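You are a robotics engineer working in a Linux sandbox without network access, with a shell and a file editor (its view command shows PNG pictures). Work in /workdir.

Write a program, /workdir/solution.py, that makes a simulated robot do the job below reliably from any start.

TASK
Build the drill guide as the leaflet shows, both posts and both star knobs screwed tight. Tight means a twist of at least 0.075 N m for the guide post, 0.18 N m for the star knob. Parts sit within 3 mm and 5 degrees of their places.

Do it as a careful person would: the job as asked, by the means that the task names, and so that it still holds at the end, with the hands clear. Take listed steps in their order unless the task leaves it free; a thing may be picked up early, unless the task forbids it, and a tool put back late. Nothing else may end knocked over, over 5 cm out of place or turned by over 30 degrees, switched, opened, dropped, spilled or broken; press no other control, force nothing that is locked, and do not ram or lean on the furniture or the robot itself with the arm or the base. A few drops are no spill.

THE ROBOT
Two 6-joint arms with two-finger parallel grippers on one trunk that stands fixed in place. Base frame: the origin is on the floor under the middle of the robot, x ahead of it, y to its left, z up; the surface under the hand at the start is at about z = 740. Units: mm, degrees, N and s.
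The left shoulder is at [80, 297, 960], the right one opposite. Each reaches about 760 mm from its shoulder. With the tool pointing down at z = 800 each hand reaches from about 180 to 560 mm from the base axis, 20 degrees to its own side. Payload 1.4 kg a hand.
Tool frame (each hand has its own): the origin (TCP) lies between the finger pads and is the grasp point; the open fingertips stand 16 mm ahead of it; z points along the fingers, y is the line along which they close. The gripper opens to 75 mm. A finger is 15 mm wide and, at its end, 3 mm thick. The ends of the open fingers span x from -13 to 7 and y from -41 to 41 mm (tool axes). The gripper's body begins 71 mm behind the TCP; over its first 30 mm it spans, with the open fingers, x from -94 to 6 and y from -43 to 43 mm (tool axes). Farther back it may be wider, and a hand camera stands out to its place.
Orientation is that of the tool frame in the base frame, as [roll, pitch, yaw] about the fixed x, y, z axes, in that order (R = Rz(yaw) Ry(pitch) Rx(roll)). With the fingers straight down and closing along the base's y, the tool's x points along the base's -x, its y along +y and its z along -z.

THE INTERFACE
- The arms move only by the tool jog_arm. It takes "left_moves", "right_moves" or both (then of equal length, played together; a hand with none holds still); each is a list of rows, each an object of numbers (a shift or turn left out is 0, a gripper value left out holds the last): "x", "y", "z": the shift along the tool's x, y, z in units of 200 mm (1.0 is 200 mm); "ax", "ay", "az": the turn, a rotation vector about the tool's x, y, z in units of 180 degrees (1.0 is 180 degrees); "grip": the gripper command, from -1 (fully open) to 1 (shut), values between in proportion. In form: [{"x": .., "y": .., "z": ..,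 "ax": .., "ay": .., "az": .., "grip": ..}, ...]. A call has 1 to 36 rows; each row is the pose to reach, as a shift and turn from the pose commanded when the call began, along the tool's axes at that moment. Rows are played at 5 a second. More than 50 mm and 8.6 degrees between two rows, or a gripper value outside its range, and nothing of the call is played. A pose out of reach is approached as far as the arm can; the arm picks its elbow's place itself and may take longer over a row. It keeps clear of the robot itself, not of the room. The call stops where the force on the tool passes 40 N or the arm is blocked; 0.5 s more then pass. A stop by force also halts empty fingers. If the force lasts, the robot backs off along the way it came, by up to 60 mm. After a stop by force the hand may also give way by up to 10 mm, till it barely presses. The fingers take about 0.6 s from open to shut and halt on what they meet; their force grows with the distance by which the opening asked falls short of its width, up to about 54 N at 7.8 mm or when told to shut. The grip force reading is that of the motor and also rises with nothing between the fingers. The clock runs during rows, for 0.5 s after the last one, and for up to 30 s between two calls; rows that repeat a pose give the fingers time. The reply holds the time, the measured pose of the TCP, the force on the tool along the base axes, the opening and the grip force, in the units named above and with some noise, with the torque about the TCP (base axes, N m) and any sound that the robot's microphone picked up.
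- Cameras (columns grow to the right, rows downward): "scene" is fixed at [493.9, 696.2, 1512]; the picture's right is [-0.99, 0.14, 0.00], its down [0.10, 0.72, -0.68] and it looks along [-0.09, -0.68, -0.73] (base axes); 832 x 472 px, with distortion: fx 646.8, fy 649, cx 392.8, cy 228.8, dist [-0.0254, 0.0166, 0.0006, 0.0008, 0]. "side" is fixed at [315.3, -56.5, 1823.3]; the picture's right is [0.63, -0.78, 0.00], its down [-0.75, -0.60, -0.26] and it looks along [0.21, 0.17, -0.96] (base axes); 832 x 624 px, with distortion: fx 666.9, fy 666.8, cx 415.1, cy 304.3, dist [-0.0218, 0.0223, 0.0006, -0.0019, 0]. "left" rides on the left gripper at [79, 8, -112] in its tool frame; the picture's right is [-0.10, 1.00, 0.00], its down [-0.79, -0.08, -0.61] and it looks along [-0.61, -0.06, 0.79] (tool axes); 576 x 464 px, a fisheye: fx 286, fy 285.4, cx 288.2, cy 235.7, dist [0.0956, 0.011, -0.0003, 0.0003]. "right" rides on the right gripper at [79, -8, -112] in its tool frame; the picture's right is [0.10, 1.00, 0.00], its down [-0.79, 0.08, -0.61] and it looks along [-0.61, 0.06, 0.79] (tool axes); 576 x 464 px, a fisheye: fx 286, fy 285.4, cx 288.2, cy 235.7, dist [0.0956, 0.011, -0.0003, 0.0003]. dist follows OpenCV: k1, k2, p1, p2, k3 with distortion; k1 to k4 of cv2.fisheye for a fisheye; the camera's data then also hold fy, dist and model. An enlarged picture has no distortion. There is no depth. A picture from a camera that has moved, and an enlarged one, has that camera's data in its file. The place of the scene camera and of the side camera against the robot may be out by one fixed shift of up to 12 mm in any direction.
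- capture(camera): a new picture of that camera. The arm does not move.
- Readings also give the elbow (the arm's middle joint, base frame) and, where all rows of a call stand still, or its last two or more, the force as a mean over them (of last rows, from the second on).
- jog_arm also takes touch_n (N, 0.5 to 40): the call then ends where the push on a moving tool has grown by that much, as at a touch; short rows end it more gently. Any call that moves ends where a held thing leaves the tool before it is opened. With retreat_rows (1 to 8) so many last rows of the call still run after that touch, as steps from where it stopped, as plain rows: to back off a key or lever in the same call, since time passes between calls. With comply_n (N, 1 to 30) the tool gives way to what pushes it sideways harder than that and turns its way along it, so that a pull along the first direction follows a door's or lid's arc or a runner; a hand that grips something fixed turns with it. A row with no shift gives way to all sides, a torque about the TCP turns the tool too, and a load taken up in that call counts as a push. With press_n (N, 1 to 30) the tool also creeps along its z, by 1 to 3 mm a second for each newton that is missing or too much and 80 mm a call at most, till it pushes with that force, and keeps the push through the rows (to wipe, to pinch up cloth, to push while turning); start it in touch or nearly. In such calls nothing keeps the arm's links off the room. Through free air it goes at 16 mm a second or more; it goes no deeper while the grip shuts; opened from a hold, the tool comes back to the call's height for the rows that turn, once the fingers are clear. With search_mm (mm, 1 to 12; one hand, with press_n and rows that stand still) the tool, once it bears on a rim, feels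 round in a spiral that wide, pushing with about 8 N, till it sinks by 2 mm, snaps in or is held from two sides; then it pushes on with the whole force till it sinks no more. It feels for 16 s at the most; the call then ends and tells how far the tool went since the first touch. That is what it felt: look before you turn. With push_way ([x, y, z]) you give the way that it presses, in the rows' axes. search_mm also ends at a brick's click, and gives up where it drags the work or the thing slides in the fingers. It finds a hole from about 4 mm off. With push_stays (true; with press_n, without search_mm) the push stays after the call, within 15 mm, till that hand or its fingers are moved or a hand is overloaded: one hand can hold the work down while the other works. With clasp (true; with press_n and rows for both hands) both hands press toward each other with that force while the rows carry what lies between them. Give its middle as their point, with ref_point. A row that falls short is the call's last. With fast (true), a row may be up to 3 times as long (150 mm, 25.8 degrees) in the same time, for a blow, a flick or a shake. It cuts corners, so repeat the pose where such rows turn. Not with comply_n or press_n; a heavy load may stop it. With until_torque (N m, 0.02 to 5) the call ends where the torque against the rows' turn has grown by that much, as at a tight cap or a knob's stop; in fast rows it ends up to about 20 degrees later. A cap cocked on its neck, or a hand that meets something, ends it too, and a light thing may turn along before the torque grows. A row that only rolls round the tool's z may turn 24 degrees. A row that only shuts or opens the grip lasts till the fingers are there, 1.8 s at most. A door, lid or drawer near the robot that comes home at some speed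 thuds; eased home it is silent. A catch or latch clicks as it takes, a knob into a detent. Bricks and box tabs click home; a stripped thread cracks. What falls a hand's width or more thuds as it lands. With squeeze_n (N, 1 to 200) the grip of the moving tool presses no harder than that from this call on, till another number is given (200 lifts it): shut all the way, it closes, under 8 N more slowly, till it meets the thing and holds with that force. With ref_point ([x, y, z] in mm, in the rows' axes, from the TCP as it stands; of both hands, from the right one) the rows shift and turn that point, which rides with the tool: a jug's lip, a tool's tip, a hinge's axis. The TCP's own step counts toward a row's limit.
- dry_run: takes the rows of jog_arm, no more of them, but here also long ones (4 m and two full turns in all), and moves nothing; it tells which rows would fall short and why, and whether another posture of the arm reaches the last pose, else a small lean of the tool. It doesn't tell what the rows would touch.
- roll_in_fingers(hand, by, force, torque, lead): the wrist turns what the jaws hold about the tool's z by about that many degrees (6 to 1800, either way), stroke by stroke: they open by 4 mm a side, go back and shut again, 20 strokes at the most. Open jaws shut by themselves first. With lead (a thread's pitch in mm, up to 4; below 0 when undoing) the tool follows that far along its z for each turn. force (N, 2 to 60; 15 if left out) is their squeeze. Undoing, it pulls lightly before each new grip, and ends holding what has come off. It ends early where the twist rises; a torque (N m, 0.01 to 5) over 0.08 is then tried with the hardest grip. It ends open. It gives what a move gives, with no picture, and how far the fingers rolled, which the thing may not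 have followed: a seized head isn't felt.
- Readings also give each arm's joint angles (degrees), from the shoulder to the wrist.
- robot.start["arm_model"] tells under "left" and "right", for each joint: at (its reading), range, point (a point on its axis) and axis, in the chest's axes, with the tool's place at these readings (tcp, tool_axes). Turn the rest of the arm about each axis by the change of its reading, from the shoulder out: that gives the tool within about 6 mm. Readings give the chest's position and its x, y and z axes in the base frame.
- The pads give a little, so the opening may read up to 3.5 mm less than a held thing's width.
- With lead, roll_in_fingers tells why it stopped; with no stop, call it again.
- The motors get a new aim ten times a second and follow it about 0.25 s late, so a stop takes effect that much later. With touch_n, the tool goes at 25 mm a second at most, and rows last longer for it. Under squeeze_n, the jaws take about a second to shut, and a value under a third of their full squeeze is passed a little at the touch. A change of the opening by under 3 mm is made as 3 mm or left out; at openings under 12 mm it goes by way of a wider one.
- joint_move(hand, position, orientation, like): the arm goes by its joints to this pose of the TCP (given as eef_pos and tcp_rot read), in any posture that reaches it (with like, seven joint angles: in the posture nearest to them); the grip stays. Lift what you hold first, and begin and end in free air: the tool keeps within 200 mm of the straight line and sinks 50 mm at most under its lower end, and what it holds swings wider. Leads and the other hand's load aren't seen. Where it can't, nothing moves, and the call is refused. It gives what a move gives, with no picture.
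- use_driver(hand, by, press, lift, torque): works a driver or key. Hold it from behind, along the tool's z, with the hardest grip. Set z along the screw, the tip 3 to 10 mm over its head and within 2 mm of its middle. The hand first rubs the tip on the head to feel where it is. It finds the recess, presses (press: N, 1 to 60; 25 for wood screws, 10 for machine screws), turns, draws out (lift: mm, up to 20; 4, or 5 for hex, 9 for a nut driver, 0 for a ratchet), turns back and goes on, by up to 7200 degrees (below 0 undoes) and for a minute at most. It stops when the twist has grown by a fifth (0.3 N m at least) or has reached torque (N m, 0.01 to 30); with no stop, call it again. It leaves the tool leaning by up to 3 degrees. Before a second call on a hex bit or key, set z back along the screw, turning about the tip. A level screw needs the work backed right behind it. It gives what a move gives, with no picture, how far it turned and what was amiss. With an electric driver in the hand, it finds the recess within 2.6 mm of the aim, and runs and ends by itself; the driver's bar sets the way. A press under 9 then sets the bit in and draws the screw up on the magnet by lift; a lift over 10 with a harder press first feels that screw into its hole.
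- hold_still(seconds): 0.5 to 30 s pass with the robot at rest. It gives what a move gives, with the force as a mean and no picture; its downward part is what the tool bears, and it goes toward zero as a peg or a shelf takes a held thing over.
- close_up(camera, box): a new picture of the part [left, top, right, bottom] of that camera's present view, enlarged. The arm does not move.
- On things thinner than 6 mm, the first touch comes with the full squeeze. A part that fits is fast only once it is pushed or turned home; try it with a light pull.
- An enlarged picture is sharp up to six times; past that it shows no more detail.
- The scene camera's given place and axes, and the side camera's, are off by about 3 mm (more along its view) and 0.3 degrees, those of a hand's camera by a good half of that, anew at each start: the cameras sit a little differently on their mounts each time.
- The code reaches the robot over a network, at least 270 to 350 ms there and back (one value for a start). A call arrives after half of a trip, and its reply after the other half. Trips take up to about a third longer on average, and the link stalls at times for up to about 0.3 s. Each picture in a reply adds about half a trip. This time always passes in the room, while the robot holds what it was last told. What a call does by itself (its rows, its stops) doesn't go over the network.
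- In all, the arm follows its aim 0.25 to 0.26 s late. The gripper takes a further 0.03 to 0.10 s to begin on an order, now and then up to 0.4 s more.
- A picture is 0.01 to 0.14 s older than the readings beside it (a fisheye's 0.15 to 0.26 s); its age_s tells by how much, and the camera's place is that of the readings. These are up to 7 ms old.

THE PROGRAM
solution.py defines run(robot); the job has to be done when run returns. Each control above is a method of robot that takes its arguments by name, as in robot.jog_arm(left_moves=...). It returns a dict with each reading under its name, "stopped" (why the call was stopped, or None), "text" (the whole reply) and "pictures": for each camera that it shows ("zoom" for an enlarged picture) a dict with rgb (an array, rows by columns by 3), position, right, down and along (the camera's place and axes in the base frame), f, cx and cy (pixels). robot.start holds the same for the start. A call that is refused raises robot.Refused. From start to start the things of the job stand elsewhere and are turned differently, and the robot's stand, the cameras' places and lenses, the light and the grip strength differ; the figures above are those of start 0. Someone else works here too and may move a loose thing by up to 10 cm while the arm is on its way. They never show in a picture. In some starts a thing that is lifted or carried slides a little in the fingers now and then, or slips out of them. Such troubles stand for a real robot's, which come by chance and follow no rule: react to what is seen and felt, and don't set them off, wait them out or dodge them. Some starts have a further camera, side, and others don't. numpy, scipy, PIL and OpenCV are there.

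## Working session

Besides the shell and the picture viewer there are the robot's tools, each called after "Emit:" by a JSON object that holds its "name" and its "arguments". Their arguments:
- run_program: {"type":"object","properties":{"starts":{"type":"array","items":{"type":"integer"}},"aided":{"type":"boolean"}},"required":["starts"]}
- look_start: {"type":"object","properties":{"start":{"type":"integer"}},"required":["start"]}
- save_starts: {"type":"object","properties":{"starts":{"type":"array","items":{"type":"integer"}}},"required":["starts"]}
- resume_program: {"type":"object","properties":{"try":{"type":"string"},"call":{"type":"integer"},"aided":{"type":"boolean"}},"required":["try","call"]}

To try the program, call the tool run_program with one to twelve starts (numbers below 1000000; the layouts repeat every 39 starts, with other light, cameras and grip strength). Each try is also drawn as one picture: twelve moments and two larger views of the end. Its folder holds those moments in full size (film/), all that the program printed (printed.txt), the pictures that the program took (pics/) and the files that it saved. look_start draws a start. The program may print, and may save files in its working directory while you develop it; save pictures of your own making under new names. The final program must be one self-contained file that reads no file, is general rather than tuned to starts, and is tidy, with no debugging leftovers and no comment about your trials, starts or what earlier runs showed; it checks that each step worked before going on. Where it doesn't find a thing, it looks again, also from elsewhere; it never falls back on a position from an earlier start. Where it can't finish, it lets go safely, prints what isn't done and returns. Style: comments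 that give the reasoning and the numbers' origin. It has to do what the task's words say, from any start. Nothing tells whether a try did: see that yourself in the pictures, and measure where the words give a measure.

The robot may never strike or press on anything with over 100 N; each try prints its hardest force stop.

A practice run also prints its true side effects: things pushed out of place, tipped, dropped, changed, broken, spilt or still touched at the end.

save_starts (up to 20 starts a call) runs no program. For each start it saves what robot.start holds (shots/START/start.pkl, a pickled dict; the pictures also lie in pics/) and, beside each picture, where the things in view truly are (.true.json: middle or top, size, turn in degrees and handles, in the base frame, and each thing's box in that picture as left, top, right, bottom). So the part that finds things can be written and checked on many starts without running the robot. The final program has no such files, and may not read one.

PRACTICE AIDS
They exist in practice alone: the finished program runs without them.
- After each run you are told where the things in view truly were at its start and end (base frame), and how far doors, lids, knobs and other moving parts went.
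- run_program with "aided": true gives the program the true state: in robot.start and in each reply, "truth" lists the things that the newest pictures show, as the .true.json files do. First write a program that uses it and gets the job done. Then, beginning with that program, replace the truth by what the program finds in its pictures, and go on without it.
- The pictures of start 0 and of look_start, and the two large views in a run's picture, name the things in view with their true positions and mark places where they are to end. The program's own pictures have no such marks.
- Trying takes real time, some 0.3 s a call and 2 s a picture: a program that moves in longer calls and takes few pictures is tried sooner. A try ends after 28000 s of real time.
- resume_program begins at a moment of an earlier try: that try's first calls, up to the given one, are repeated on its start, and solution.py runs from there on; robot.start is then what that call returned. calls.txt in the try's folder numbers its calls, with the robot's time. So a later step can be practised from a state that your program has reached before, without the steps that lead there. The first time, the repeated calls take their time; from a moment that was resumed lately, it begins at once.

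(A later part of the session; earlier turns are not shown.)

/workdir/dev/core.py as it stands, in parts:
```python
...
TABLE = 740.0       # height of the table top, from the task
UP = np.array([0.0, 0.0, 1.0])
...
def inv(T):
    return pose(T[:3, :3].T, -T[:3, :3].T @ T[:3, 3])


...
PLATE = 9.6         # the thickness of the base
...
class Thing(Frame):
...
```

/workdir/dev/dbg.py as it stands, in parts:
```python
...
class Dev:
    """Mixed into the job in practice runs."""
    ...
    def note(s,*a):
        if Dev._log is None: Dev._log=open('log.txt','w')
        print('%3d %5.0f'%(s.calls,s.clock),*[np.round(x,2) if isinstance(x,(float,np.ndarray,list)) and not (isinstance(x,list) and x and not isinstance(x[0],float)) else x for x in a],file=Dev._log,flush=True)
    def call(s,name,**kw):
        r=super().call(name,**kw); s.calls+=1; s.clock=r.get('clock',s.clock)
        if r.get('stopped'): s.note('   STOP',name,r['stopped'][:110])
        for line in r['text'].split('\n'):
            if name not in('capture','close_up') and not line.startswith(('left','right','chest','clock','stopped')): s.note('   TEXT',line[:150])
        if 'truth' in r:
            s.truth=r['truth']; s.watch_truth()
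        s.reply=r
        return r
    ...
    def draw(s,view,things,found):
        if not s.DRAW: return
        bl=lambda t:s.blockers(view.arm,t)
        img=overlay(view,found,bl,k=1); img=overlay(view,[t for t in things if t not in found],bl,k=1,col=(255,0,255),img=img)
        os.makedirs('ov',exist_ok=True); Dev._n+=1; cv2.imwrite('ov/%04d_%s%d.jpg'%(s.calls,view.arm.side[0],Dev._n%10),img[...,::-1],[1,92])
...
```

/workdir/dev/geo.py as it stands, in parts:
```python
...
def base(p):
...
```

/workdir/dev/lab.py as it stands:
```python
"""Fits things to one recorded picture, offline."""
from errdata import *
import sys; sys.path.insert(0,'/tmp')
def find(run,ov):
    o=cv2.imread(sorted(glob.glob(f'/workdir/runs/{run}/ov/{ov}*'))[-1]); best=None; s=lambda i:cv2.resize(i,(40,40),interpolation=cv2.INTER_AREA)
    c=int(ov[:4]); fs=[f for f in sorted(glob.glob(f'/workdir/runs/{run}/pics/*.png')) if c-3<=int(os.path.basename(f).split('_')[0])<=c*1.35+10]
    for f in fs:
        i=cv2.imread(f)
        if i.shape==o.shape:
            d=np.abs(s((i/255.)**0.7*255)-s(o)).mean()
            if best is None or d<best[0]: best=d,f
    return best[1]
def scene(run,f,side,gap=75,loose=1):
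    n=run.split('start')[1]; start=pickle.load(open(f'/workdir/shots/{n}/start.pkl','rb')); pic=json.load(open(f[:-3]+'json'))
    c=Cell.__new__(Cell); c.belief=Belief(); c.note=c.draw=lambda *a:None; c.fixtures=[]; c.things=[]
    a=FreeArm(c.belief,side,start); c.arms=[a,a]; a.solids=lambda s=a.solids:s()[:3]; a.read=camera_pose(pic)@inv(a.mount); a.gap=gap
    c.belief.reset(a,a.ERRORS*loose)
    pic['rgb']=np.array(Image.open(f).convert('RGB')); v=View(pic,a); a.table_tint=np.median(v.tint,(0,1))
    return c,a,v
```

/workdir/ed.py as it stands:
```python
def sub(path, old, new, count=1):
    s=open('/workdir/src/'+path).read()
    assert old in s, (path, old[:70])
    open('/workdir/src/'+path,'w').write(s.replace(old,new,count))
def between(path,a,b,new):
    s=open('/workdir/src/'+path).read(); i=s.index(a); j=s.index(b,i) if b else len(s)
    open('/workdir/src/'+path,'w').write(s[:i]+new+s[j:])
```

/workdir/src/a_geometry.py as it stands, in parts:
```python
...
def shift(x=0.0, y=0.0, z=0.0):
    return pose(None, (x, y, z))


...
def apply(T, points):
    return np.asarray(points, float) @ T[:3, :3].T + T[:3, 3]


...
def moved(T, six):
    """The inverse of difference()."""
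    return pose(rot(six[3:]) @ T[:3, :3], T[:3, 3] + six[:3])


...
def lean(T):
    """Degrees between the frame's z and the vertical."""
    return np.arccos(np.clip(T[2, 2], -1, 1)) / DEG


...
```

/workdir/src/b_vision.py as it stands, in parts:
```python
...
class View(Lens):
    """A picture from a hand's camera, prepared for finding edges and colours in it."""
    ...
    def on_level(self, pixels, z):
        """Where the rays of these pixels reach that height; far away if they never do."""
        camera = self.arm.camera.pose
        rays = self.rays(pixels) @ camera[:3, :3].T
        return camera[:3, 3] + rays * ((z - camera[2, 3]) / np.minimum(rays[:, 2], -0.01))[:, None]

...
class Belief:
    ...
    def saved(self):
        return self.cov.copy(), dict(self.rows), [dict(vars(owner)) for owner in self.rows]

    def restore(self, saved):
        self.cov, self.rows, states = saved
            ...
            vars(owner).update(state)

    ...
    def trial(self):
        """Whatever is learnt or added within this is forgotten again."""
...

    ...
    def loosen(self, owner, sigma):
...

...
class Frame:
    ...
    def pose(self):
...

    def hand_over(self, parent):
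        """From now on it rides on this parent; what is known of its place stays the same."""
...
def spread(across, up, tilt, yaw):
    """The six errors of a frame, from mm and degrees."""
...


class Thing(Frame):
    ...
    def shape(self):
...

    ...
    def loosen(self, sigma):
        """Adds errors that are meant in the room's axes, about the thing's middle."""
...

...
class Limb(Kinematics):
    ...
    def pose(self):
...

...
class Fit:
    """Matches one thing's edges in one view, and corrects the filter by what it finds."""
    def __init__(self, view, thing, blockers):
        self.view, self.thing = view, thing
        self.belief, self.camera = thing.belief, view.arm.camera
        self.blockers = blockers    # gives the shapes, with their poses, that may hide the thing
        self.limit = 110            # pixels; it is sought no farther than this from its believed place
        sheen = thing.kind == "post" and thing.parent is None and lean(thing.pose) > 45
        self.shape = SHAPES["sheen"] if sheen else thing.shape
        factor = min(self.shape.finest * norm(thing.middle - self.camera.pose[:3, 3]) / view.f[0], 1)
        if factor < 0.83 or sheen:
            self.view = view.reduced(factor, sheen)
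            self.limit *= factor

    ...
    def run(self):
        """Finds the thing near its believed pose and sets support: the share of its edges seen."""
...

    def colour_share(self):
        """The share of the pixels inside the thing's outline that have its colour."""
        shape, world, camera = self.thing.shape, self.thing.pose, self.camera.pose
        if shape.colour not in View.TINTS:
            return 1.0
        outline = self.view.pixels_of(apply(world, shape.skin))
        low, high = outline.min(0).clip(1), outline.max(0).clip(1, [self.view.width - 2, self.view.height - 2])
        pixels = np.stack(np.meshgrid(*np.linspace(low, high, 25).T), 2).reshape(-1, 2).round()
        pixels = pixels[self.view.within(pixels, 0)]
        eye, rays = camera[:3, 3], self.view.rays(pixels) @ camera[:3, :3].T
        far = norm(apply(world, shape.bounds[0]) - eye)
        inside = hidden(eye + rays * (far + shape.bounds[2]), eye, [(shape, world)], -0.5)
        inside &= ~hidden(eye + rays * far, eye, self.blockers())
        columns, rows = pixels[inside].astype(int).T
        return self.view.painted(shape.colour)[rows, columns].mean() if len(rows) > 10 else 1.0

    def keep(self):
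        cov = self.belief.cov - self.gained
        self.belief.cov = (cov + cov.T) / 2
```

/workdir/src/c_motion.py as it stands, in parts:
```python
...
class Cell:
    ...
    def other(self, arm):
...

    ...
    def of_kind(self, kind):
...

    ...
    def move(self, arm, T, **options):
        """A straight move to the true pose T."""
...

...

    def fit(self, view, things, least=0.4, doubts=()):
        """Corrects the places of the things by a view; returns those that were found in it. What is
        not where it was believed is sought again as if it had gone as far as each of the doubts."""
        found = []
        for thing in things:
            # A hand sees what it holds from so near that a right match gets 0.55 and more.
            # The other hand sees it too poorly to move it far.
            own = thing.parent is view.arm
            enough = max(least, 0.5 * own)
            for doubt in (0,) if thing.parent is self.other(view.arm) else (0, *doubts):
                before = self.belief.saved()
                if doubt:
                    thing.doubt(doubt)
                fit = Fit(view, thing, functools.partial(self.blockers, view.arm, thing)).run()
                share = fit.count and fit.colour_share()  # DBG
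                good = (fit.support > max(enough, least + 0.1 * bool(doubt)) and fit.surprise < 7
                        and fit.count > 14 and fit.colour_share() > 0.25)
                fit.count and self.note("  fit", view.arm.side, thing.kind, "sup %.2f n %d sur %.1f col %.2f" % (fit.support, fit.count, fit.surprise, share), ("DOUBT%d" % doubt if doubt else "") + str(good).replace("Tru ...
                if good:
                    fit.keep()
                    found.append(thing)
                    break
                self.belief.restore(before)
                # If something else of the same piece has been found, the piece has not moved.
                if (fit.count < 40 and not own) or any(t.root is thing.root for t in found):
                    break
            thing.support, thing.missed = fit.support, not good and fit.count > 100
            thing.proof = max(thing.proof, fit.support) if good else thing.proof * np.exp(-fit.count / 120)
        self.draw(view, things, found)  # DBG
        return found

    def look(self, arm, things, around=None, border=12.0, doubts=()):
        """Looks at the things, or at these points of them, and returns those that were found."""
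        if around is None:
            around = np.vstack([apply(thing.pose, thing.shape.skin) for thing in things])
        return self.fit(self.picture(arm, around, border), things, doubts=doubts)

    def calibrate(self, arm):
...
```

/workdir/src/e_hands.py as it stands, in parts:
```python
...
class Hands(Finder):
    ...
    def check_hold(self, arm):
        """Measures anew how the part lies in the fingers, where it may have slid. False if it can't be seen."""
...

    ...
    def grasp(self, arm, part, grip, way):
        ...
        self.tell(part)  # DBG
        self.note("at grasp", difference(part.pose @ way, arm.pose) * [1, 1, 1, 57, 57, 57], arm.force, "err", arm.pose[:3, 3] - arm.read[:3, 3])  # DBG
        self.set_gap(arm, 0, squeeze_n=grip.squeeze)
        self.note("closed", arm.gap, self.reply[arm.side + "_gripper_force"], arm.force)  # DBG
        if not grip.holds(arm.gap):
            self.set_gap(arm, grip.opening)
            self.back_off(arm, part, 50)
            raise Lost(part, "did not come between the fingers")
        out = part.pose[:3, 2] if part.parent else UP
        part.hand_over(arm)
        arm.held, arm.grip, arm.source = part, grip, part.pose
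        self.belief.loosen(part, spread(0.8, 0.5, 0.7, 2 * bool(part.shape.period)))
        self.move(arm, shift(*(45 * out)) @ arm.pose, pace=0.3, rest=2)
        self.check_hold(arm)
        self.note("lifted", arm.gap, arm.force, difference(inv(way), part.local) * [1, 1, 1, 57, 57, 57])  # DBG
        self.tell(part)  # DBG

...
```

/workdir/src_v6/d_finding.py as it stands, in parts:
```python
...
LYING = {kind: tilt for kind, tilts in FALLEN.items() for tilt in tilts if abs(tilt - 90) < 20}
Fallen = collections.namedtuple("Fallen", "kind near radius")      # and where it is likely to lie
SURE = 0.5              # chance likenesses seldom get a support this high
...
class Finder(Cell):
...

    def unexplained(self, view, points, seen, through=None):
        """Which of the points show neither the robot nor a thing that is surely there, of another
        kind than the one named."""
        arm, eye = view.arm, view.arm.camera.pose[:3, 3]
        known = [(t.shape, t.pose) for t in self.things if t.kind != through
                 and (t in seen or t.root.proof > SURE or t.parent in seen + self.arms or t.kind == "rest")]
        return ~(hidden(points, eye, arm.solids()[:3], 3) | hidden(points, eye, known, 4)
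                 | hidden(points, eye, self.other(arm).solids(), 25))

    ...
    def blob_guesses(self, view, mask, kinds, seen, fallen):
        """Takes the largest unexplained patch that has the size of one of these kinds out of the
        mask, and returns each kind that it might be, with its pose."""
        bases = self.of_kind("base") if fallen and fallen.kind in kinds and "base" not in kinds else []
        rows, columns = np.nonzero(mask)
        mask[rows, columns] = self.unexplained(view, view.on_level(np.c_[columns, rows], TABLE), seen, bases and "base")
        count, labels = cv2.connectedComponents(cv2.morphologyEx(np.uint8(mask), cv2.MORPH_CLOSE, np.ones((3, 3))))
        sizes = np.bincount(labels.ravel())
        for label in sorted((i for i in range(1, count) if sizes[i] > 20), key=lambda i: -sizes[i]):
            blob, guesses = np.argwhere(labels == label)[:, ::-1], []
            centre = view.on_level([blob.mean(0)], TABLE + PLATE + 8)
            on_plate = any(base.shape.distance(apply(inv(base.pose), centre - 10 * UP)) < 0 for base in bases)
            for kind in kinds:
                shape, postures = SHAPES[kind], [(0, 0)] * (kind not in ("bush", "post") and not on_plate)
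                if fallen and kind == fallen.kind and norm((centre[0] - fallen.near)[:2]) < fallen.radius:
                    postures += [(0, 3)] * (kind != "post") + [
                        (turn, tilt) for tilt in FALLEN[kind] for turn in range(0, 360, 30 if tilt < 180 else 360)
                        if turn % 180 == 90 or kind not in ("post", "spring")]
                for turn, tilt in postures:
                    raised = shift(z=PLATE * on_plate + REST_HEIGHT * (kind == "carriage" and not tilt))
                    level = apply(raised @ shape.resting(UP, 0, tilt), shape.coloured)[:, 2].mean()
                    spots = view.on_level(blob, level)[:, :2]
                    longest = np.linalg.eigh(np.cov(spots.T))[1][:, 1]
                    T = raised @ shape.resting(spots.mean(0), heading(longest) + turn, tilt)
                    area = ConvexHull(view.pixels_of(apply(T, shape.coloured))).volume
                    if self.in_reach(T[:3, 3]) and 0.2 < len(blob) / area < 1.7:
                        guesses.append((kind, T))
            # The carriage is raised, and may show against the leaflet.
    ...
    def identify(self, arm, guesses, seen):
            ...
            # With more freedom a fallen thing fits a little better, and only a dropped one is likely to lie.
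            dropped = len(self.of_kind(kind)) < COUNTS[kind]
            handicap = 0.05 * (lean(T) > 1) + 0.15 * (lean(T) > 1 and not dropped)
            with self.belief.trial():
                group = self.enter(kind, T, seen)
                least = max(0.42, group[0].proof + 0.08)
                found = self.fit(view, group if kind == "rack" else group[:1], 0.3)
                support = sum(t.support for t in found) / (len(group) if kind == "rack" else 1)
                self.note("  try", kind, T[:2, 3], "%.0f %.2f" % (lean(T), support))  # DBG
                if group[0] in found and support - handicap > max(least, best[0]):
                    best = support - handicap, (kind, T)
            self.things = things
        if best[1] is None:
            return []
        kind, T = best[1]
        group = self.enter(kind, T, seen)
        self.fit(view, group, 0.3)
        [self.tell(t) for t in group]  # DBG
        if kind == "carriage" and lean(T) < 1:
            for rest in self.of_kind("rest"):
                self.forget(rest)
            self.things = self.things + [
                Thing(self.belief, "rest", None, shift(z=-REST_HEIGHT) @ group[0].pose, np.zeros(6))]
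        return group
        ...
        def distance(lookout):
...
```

```bash
cd /workdir; python3 - <<'E'
from ed import *
between('c_motion.py','    def fit(self, view, things','    def look(self','''    def fit(self, view, things, least=0.4, doubts=()):
        """Corrects the places of the things by a view; returns those that were found in it. What is
        not where it was believed is sought again as if it had gone as far as each of the doubts."""
        found = []
        for thing in things:
            # A hand sees what it holds from so near that a right match gets 0.55 and more; but so does
            # a post that has slid lengthwise. The other hand sees it too poorly to move it far.
            own = thing.parent is view.arm
            best, after = max(least, 0.5 * own), None
            for doubt in (0,) if thing.parent is self.other(view.arm) else (0, *doubts):
                with self.belief.trial():
                    if doubt:
                        thing.doubt(doubt)
                    fit = Fit(view, thing, functools.partial(self.blockers, view.arm, thing)).run()
                    share = fit.count and fit.colour_share()  # DBG
                    good = (fit.support > max(best, least + 0.1 * bool(doubt)) and fit.surprise < 7
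                            and fit.count > 14 and fit.colour_share() > 0.25)
                    fit.count and self.note("  fit", view.arm.side, thing.kind, "sup %.2f n %d sur %.1f col %.2f" % (fit.support, fit.count, fit.surprise, share), ("DOUBT%d" % doubt if doubt else "") + str(good).replace("True", "ok" if doubt else "True"))  # DBG
                    if good:
                        fit.keep()
                        thing.support, thing.proof = fit.support, max(thing.proof, fit.support)
                        best, after = fit.support + 0.07, self.belief.saved()
                if own and best < 0.75:
                    continue
                # If something else of the same piece has been found, the piece has not moved.
                if after or fit.count < 40 or any(t.root is thing.root for t in found):
                    break
            if after:
                self.belief.restore(after)
                found.append(thing)
            else:
                thing.support, thing.proof = fit.support, thing.proof * np.exp(-fit.count / 120)
            thing.missed = not after and fit.count > 100
        self.draw(view, things, found)  # DBG
        return found

''')
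sub('b_vision.py','''    def colour_share(self):
        """The share of the pixels inside the thing's outline that have its colour."""''','''    def colour_share(self, colours=tuple(View.TINTS)):
        """The share of the pixels inside the thing's outline that have its colour, if that is one of these."""''')
sub('b_vision.py','if shape.colour not in View.TINTS:\n            return 1.0\n        outline = self.view.pixels_of','if shape.colour not in colours:\n            return 1.0\n        view = self.original\n        outline = self.view.pixels_of')
s=open('src/b_vision.py').read(); i=s.index('        outline = self.view.pixels_of'); j=s.index('    def keep(self)')
s=s[:i]+s[i:j].replace('self.view','view')+s[j:]
s=s.replace("        view = self.original\n","").replace("shape, world, camera = self.thing.shape, self.thing.pose, self.camera.pose","view, shape, world, camera = self.original, self.thing.shape, self.thing.pose, self.camera.pose")
s=s.replace("        self.view, self.thing = view, thing\n","        self.original, self.view, self.thing = view, view, thing\n")
s=s.replace("if len(rows) > 10 else 1.0","if len(rows) > 10 else 0.3")
open('src/b_vision.py','w').write(s)
sub('d_finding.py','''                self.note("  try", kind, T[:2, 3], "%.0f %.2f" % (lean(T), support))  # DBG
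                if group[0] in found and support - handicap > max(least, best[0]):
                    best = support - handicap, (kind, T)
''','''                self.note("  try", kind, T[:2, 3], "%.0f %.2f" % (lean(T), support))  # DBG
                if group[0] in found and support - handicap > max(least, best[0]):
                    # Small things also fit the lettering on the base, but for their colour.
                    fit = Fit(view, group[0], functools.partial(self.blockers, arm, group[0]))
                    self.note("    painted %.2f" % fit.colour_share(("black", "steel")))  # DBG
                    if lean(T) < 1 or fit.colour_share(("black", "steel")) > 0.33:
                        best = support - handicap, (kind, T)
''')
sub('d_finding.py','''    def unexplained(self, view, points, seen, through=None):
        """Which of the points show neither the robot nor a thing that is surely there, of another
        kind than the one named."""''','''    def unexplained(self, view, points, seen, but=()):
        """Which of the points show neither the robot nor a thing that is surely there, but for those named."""''')
sub('d_finding.py','if t.kind != through\n','if t not in but\n')
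sub('d_finding.py','''        bases = self.of_kind("base") if fallen and fallen.kind in kinds and "base" not in kinds else []
''','''        # What has fallen may lie on the base or on the rack, unless it is of the base's own colour.
        stands = [t for t in self.things if t.kind in FLOORS and fallen and fallen.kind in kinds and "base" not in kinds]
''')
sub('d_finding.py','seen, bases and "base")','seen, stands)')
sub('d_finding.py','''            centre = view.on_level([blob.mean(0)], TABLE + PLATE + 8)
            on_plate = any(base.shape.distance(apply(inv(base.pose), centre - 10 * UP)) < 0 for base in bases)
''','''            centre = view.on_level([blob.mean(0)], TABLE)
            floor = max([0] + [FLOORS[t.kind] for t in stands if t.shape.distance(
                apply(inv(t.pose), view.on_level([blob.mean(0)], TABLE + FLOORS[t.kind] + 8) - 10 * UP)) < 0])
''')
sub('d_finding.py','and not on_plate)','and not floor)')
sub('d_finding.py','shift(z=PLATE * on_plate + ','shift(z=floor + ')
sub('d_finding.py','''Fallen = collections''','''FLOORS = {"base": PLATE, "rack": 34.0}      # the heights of the flat tops that a part may fall on
Fallen = collections''')
between('e_hands.py','''        out = part.pose[:3, 2] if part.parent else UP''','''        self.note("lifted"''','''        out, start = part.pose[:3, 2] if part.parent else UP, part.middle
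        part.hand_over(arm)
        arm.held, arm.grip, arm.source = part, grip, part.pose
        self.belief.loosen(part, spread(0.8, 0.5, 0.7, 2 * bool(part.shape.period)))
        # A post stands 28 mm deep in the rack. It may slide in the fingers, so its rise is measured.
        for _ in range(3):
            if (rise := (part.middle - start) @ out) < 35:
                self.move(arm, shift(*((48 - rise) * out)) @ arm.pose, pace=0.3, rest=2)
                self.check_hold(arm)
''')
s=open('dev/dbg.py').read()
s=s.replace('''    def call(s,name,**kw):
        r=super().call(name,**kw);''','''    _ring=collections.deque(maxlen=4)
    def fit(s,view,things,*a,**k):
        if s.DRAW and (things or a):
            d={k:v for k,v in s.__dict__.items() if k not in('robot','reply')}
            try: Dev._ring.append((s.calls,pickle.dumps((d,Dev._pic,view.arm.side,[s.things.index(t) for t in things],a,k))))
            except Exception: pass
        return super().fit(view,things,*a,**k)
    _pic=None
    def dump(s):
        os.makedirs('snap',exist_ok=True)
        for i,(c,b) in enumerate(Dev._ring): open('snap/%04d_%d.pkl'%(c,i),'wb').write(b)
        Dev._ring.clear()
    def call(s,name,**kw):
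        r=super().call(name,**kw)
        if name in('capture','close_up'): Dev._pic=dict(list(r['pictures'].values())[0])
        pass;''')
s=s.replace("        if Dev._log is None: Dev._log=open('log.txt','w')\n","        if Dev._log is None: Dev._log=open('log.txt','w')\n        if a[0] in('FAILED','  STUCK'): s.dump()\n")
open('dev/dbg.py','w').write(s)
E
./build.sh; cd dev; timeout 500 python3 sim.py 0 21 2>&1 | tail -8; python3 /tmp/t11.py | grep -v array | cut -c1-100; grep -n "colour_share" -A16 ../src/b_vision.py | head -22
```

```text
0 ok 27s 360,0,90 Rl-2/20 |in l-1/10 v2 |bu l-12/44 v3 |po l-8/44 v3 sl10/160 v1 |po l-9/44 v2 sr10/160 v-1 |se l-1/28 v4 |se l-1/28 v4 |sp l-1/20 v4 |sp l-1/20 v4 |ca r-13/52 v3 |yo r-0/10 v4 |kn r-1/20 v4 sl10/140 v3 |kn r-1/10 v4 sr10/150 v-3
21 ok 26s 340,20,90 Rl-1/10 |in l-1/10 v1 |bu l-6/28 v2 |po l-3/28 v2 sl10/160 v1 |po l-3/28 v2 sr10/160 v-1 |se l-1/28 v4 |se l-1/28 v3 |sp l-1/20 v4 |sp l-1/20 v4 |ca r-3/28 v4 |yo r-1/10 v4 |kn r-1/20 v4 sl10/160 v2 |kn r-1/10 v4 sr10/150 v-2
[('0.79', 0), ('0.79', 0), ('0.79', 0), ('0.79', 0), ('0.66', 180), ('0.66', 180), ('0.67', 180), ('
[('0.59', 0), ('0.60', 0), ('0.60', 0), ('0.58', 0), ('0.75', 180), ('0.75', 180), ('0.75', 180), ('
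[('0.76', 0), ('0.76', 0), ('0.76', 0), ('0.76', 0), ('0.67', 180), ('0.66', 180), ('0.67', 180), ('
[('0.59', 0), ('0.60', 0), ('0.60', 0), ('0.60', 0), ('0.75', 180), ('0.75', 180), ('0.74', 180), ('
585:    def colour_share(self, colours=tuple(View.TINTS)):
586-        """The share of the pixels inside the thing's outline that have its colour, if that is one of these."""
587-        view, shape, world, camera = self.original, self.thing.shape, self.thing.pose, self.camera.pose
588-        if shape.colour not in colours:
589-            return 1.0
590-        outline = view.pixels_of(apply(world, shape.skin))
591-        low, high = outline.min(0).clip(1), outline.max(0).clip(1, [view.width - 2, view.height - 2])
592-        pixels = np.stack(np.meshgrid(*np.linspace(low, high, 25).T), 2).reshape(-1, 2).round()
593-        pixels = pixels[view.within(pixels, 0)]
594-        eye, rays = camera[:3, 3], view.rays(pixels) @ camera[:3, :3].T
595-        far = norm(apply(world, shape.bounds[0]) - eye)
596-        inside = hidden(eye + rays * (far + shape.bounds[2]), eye, [(shape, world)], -0.5)
597-        inside &= ~hidden(eye + rays * far, eye, self.blockers())
598-        columns, rows = pixels[inside].astype(int).T
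599-        return view.painted(shape.colour)[rows, columns].mean() if len(rows) > 10 else 0.3
600-
601-    def keep(self):
```

```bash
cd /workdir/dev; cat > /tmp/t13.py <<'E'
import sys; sys.path.insert(0,'/workdir/dev')
from lab import *
for ov in('0234','0214'):
    run='031_start22'; f=find(run,ov); c,a,v=scene(run,f,'left',11.2); c.note=lambda *a:print(*a); o=copy=None
    import copy; b=copy.copy(a); b.solids=lambda:[]; c.arms=[a,b]
    w=GRIPS['post'].way(110,44); t=Thing(c.belief,'post',a,inv(w),spread(.8,.5,.7,0)); c.things=[t]; t.doubt(1.5)
    c.fit(v,[t],doubts=(4,12)); print(w@t.local@[0,0,90,1])
E
python3 /tmp/t13.py
```

```text
  fit left post sup 0.56 n 187 sur 2.3 col 1.00 True
  fit left post sup 0.54 n 179 sur 1.9 col 1.00 DOUBT4False
  fit left post sup 0.58 n 151 sur 1.1 col 1.00 DOUBT12False
[ 0.14 -1.06 88.05  1.  ]
  fit left post sup 0.69 n 193 sur 0.8 col 1.00 True
[-0.33 -0.12 89.17  1.  ]
```

```bash
cd /workdir/dev; cat > /tmp/t13.py <<'E'
import sys; sys.path.insert(0,'/workdir/dev')
from lab import *
import copy
for run,ov,tilt in(('031_start22','0234',44),('031_start22','0214',44),('031_start21','0289',28),('031_start24','0205',28)):
    f=find(run,ov); r=[]
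    for s in range(-8,45,4):
        c,a,v=scene(run,f,'left',11.2); b=copy.copy(a); b.solids=lambda:[]; c.arms=[a,b]
        w=GRIPS['post'].way(110,tilt); t=Thing(c.belief,'post',a,inv(w)@shift(z=-s),spread(.8,.5,.7,0)); c.things=[t]; t.doubt(3)
        c.fit(v,[t]); r.append('%.2f(%d)'%(t.support,-(w@t.local)[2,3]))
    print(*r)
E
python3 /tmp/t13.py
```

```text
0.55(-8) 0.55(-6) 0.57(2) 0.57(3) 0.56(4) 0.56(14) 0.56(14) 0.65(29) 0.65(29) 0.65(30) 0.65(31) 0.65(31) 0.65(32) 0.65(33)
0.56(-7) 0.59(0) 0.69(1) 0.68(1) 0.58(1) 0.59(8) 0.52(16) 0.50(19) 0.54(25) 0.51(29) 0.55(28) 0.52(37) 0.51(40) 0.52(42)
0.70(-4) 0.72(-2) 0.73(-1) 0.71(0) 0.73(0) 0.53(11) 0.52(12) 0.50(19) 0.49(24) 0.48(28) 0.48(32) 0.47(36) 0.46(40) 0.46(44)
0.70(-3) 0.61(-3) 0.70(-1) 0.65(4) 0.62(7) 0.53(14) 0.53(17) 0.51(23) 0.51(26) 0.50(28) 0.52(32) 0.53(35) 0.53(39) 0.54(40)
```

```bash
cd /workdir && wc -l src/*.py && grep -n "def " src/e_hands.py && cat dev/plans.json && cat solution.py
```

```text
   429 src/a_geometry.py
   603 src/b_vision.py
   329 src/c_motion.py
   266 src/d_finding.py
   556 src/e_hands.py
   169 src/f_job.py
  2352 total
18:    def __init__(self, width, low, squeeze, waists, tilt=10, azimuths=ALL_ROUND, lobes=0, flat=0):
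26:    def holds(self, gap):
30:    def way(self, azimuth, tilt, height=None, short=0):
39:    def off_flat(self, azimuth):
43:    def fallen_holds(self, shape, T):
57:    def choices(self, part, putting):
91:    def __init__(self, base, kind, x, z, gates, mouths=None, under=0.0, thread=0.0):
104:    def pose(self):
107:    def watched(self):
112:    def miss(self, part):
121:    def ease(self, arm, poses, gap, close):
137:    def ease_of_taking(self, arm, part, grip, T):
142:    def touched(self, part, place):
147:    def ease_of_putting(self, part, place, arm, way):
152:    def takes(self, part, grip, putting):
158:    def plan(self, part, grip, takes, leaving, turns):
178:    def watch_from_aside(self, helper, points, things, keep_off):
212:    def way_out(part, T):
217:    def stand_off(self, part, T):
223:    def back_off(self, arm, part, distance=30):
226:    def check_hold(self, arm):
231:    def release(self, arm):
235:    def grasp(self, arm, part, grip, way):
273:    def lower(self, arm, goal, force=6):
286:    def set_down(self, arm, T):
304:    def carry(self, part, poses):
311:            def leaving(arm, *hold):
325:    def guides(self, place):
330:    def put(self, arm, place):
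341:        def target():
348:        def goal(height):
351:        def tell(tag):  # DBG
355:        def aside():
361:        def above():
364:        def overview(looking):
369:        def line_up(gate, play):
447:    def confirm(self, place, part, eyes):
475:    def sweep(self, arm, place):
492:    def screw(self, place, pitch, tight, squeeze):
501:        def way(turned):
504:        def arc(start, end):
507:        def stroke(length, **options):
528:        def is_home():
{"21": {"steps": [0, 1, 2, 3], "drop": [0, 1, 2, 3], "screw": []}, "22": {"steps": [0, 1, 2, 3], "drop": [0, 1, 2, 3], "screw": []}, "23": {"steps": [0, 1, 2, 3], "drop": [0, 1, 2, 3], "screw": []}, "24": {"steps": [0, 1, 2, 3], "drop": [0, 1, 2, 3], "screw": []}, "25": {"steps": [0, 1, 2, 3], "drop": [0, 1, 2, 3], "screw": []}, "26": {"steps": [2, 3, 4, 5, 6, 7, 8, 9, 10, 11], "drop": [4, 5, 6, 7, 8, 9, 10, 11], "screw": ["post"]}, "27": {"steps": [2, 3, 4, 5, 6, 7, 8, 9, 10, 11], "drop": [4, 5, 6, 7, 8, 9, 10, 11], "screw": ["post"]}, "29": {"steps": [2, 3, 4, 5, 6, 7, 8, 9, 10, 11], "drop": [4, 5, 6, 7, 8, 9, 10, 11], "screw": ["post"]}, "30": {"steps": [2, 3, 4, 5, 6, 7, 8, 9, 10, 11], "drop": [4, 5, 6, 7, 8, 9, 10, 11], "screw": ["post"]}, "31": {"steps": [2, 3, 4, 5, 6, 7, 8, 9, 10, 11], "drop": [4, 5, 6, 7, 8, 9, 10, 11], "screw": ["post"]}}import sys; sys.path.insert(0,'/workdir/dev')
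from x13 import run
```

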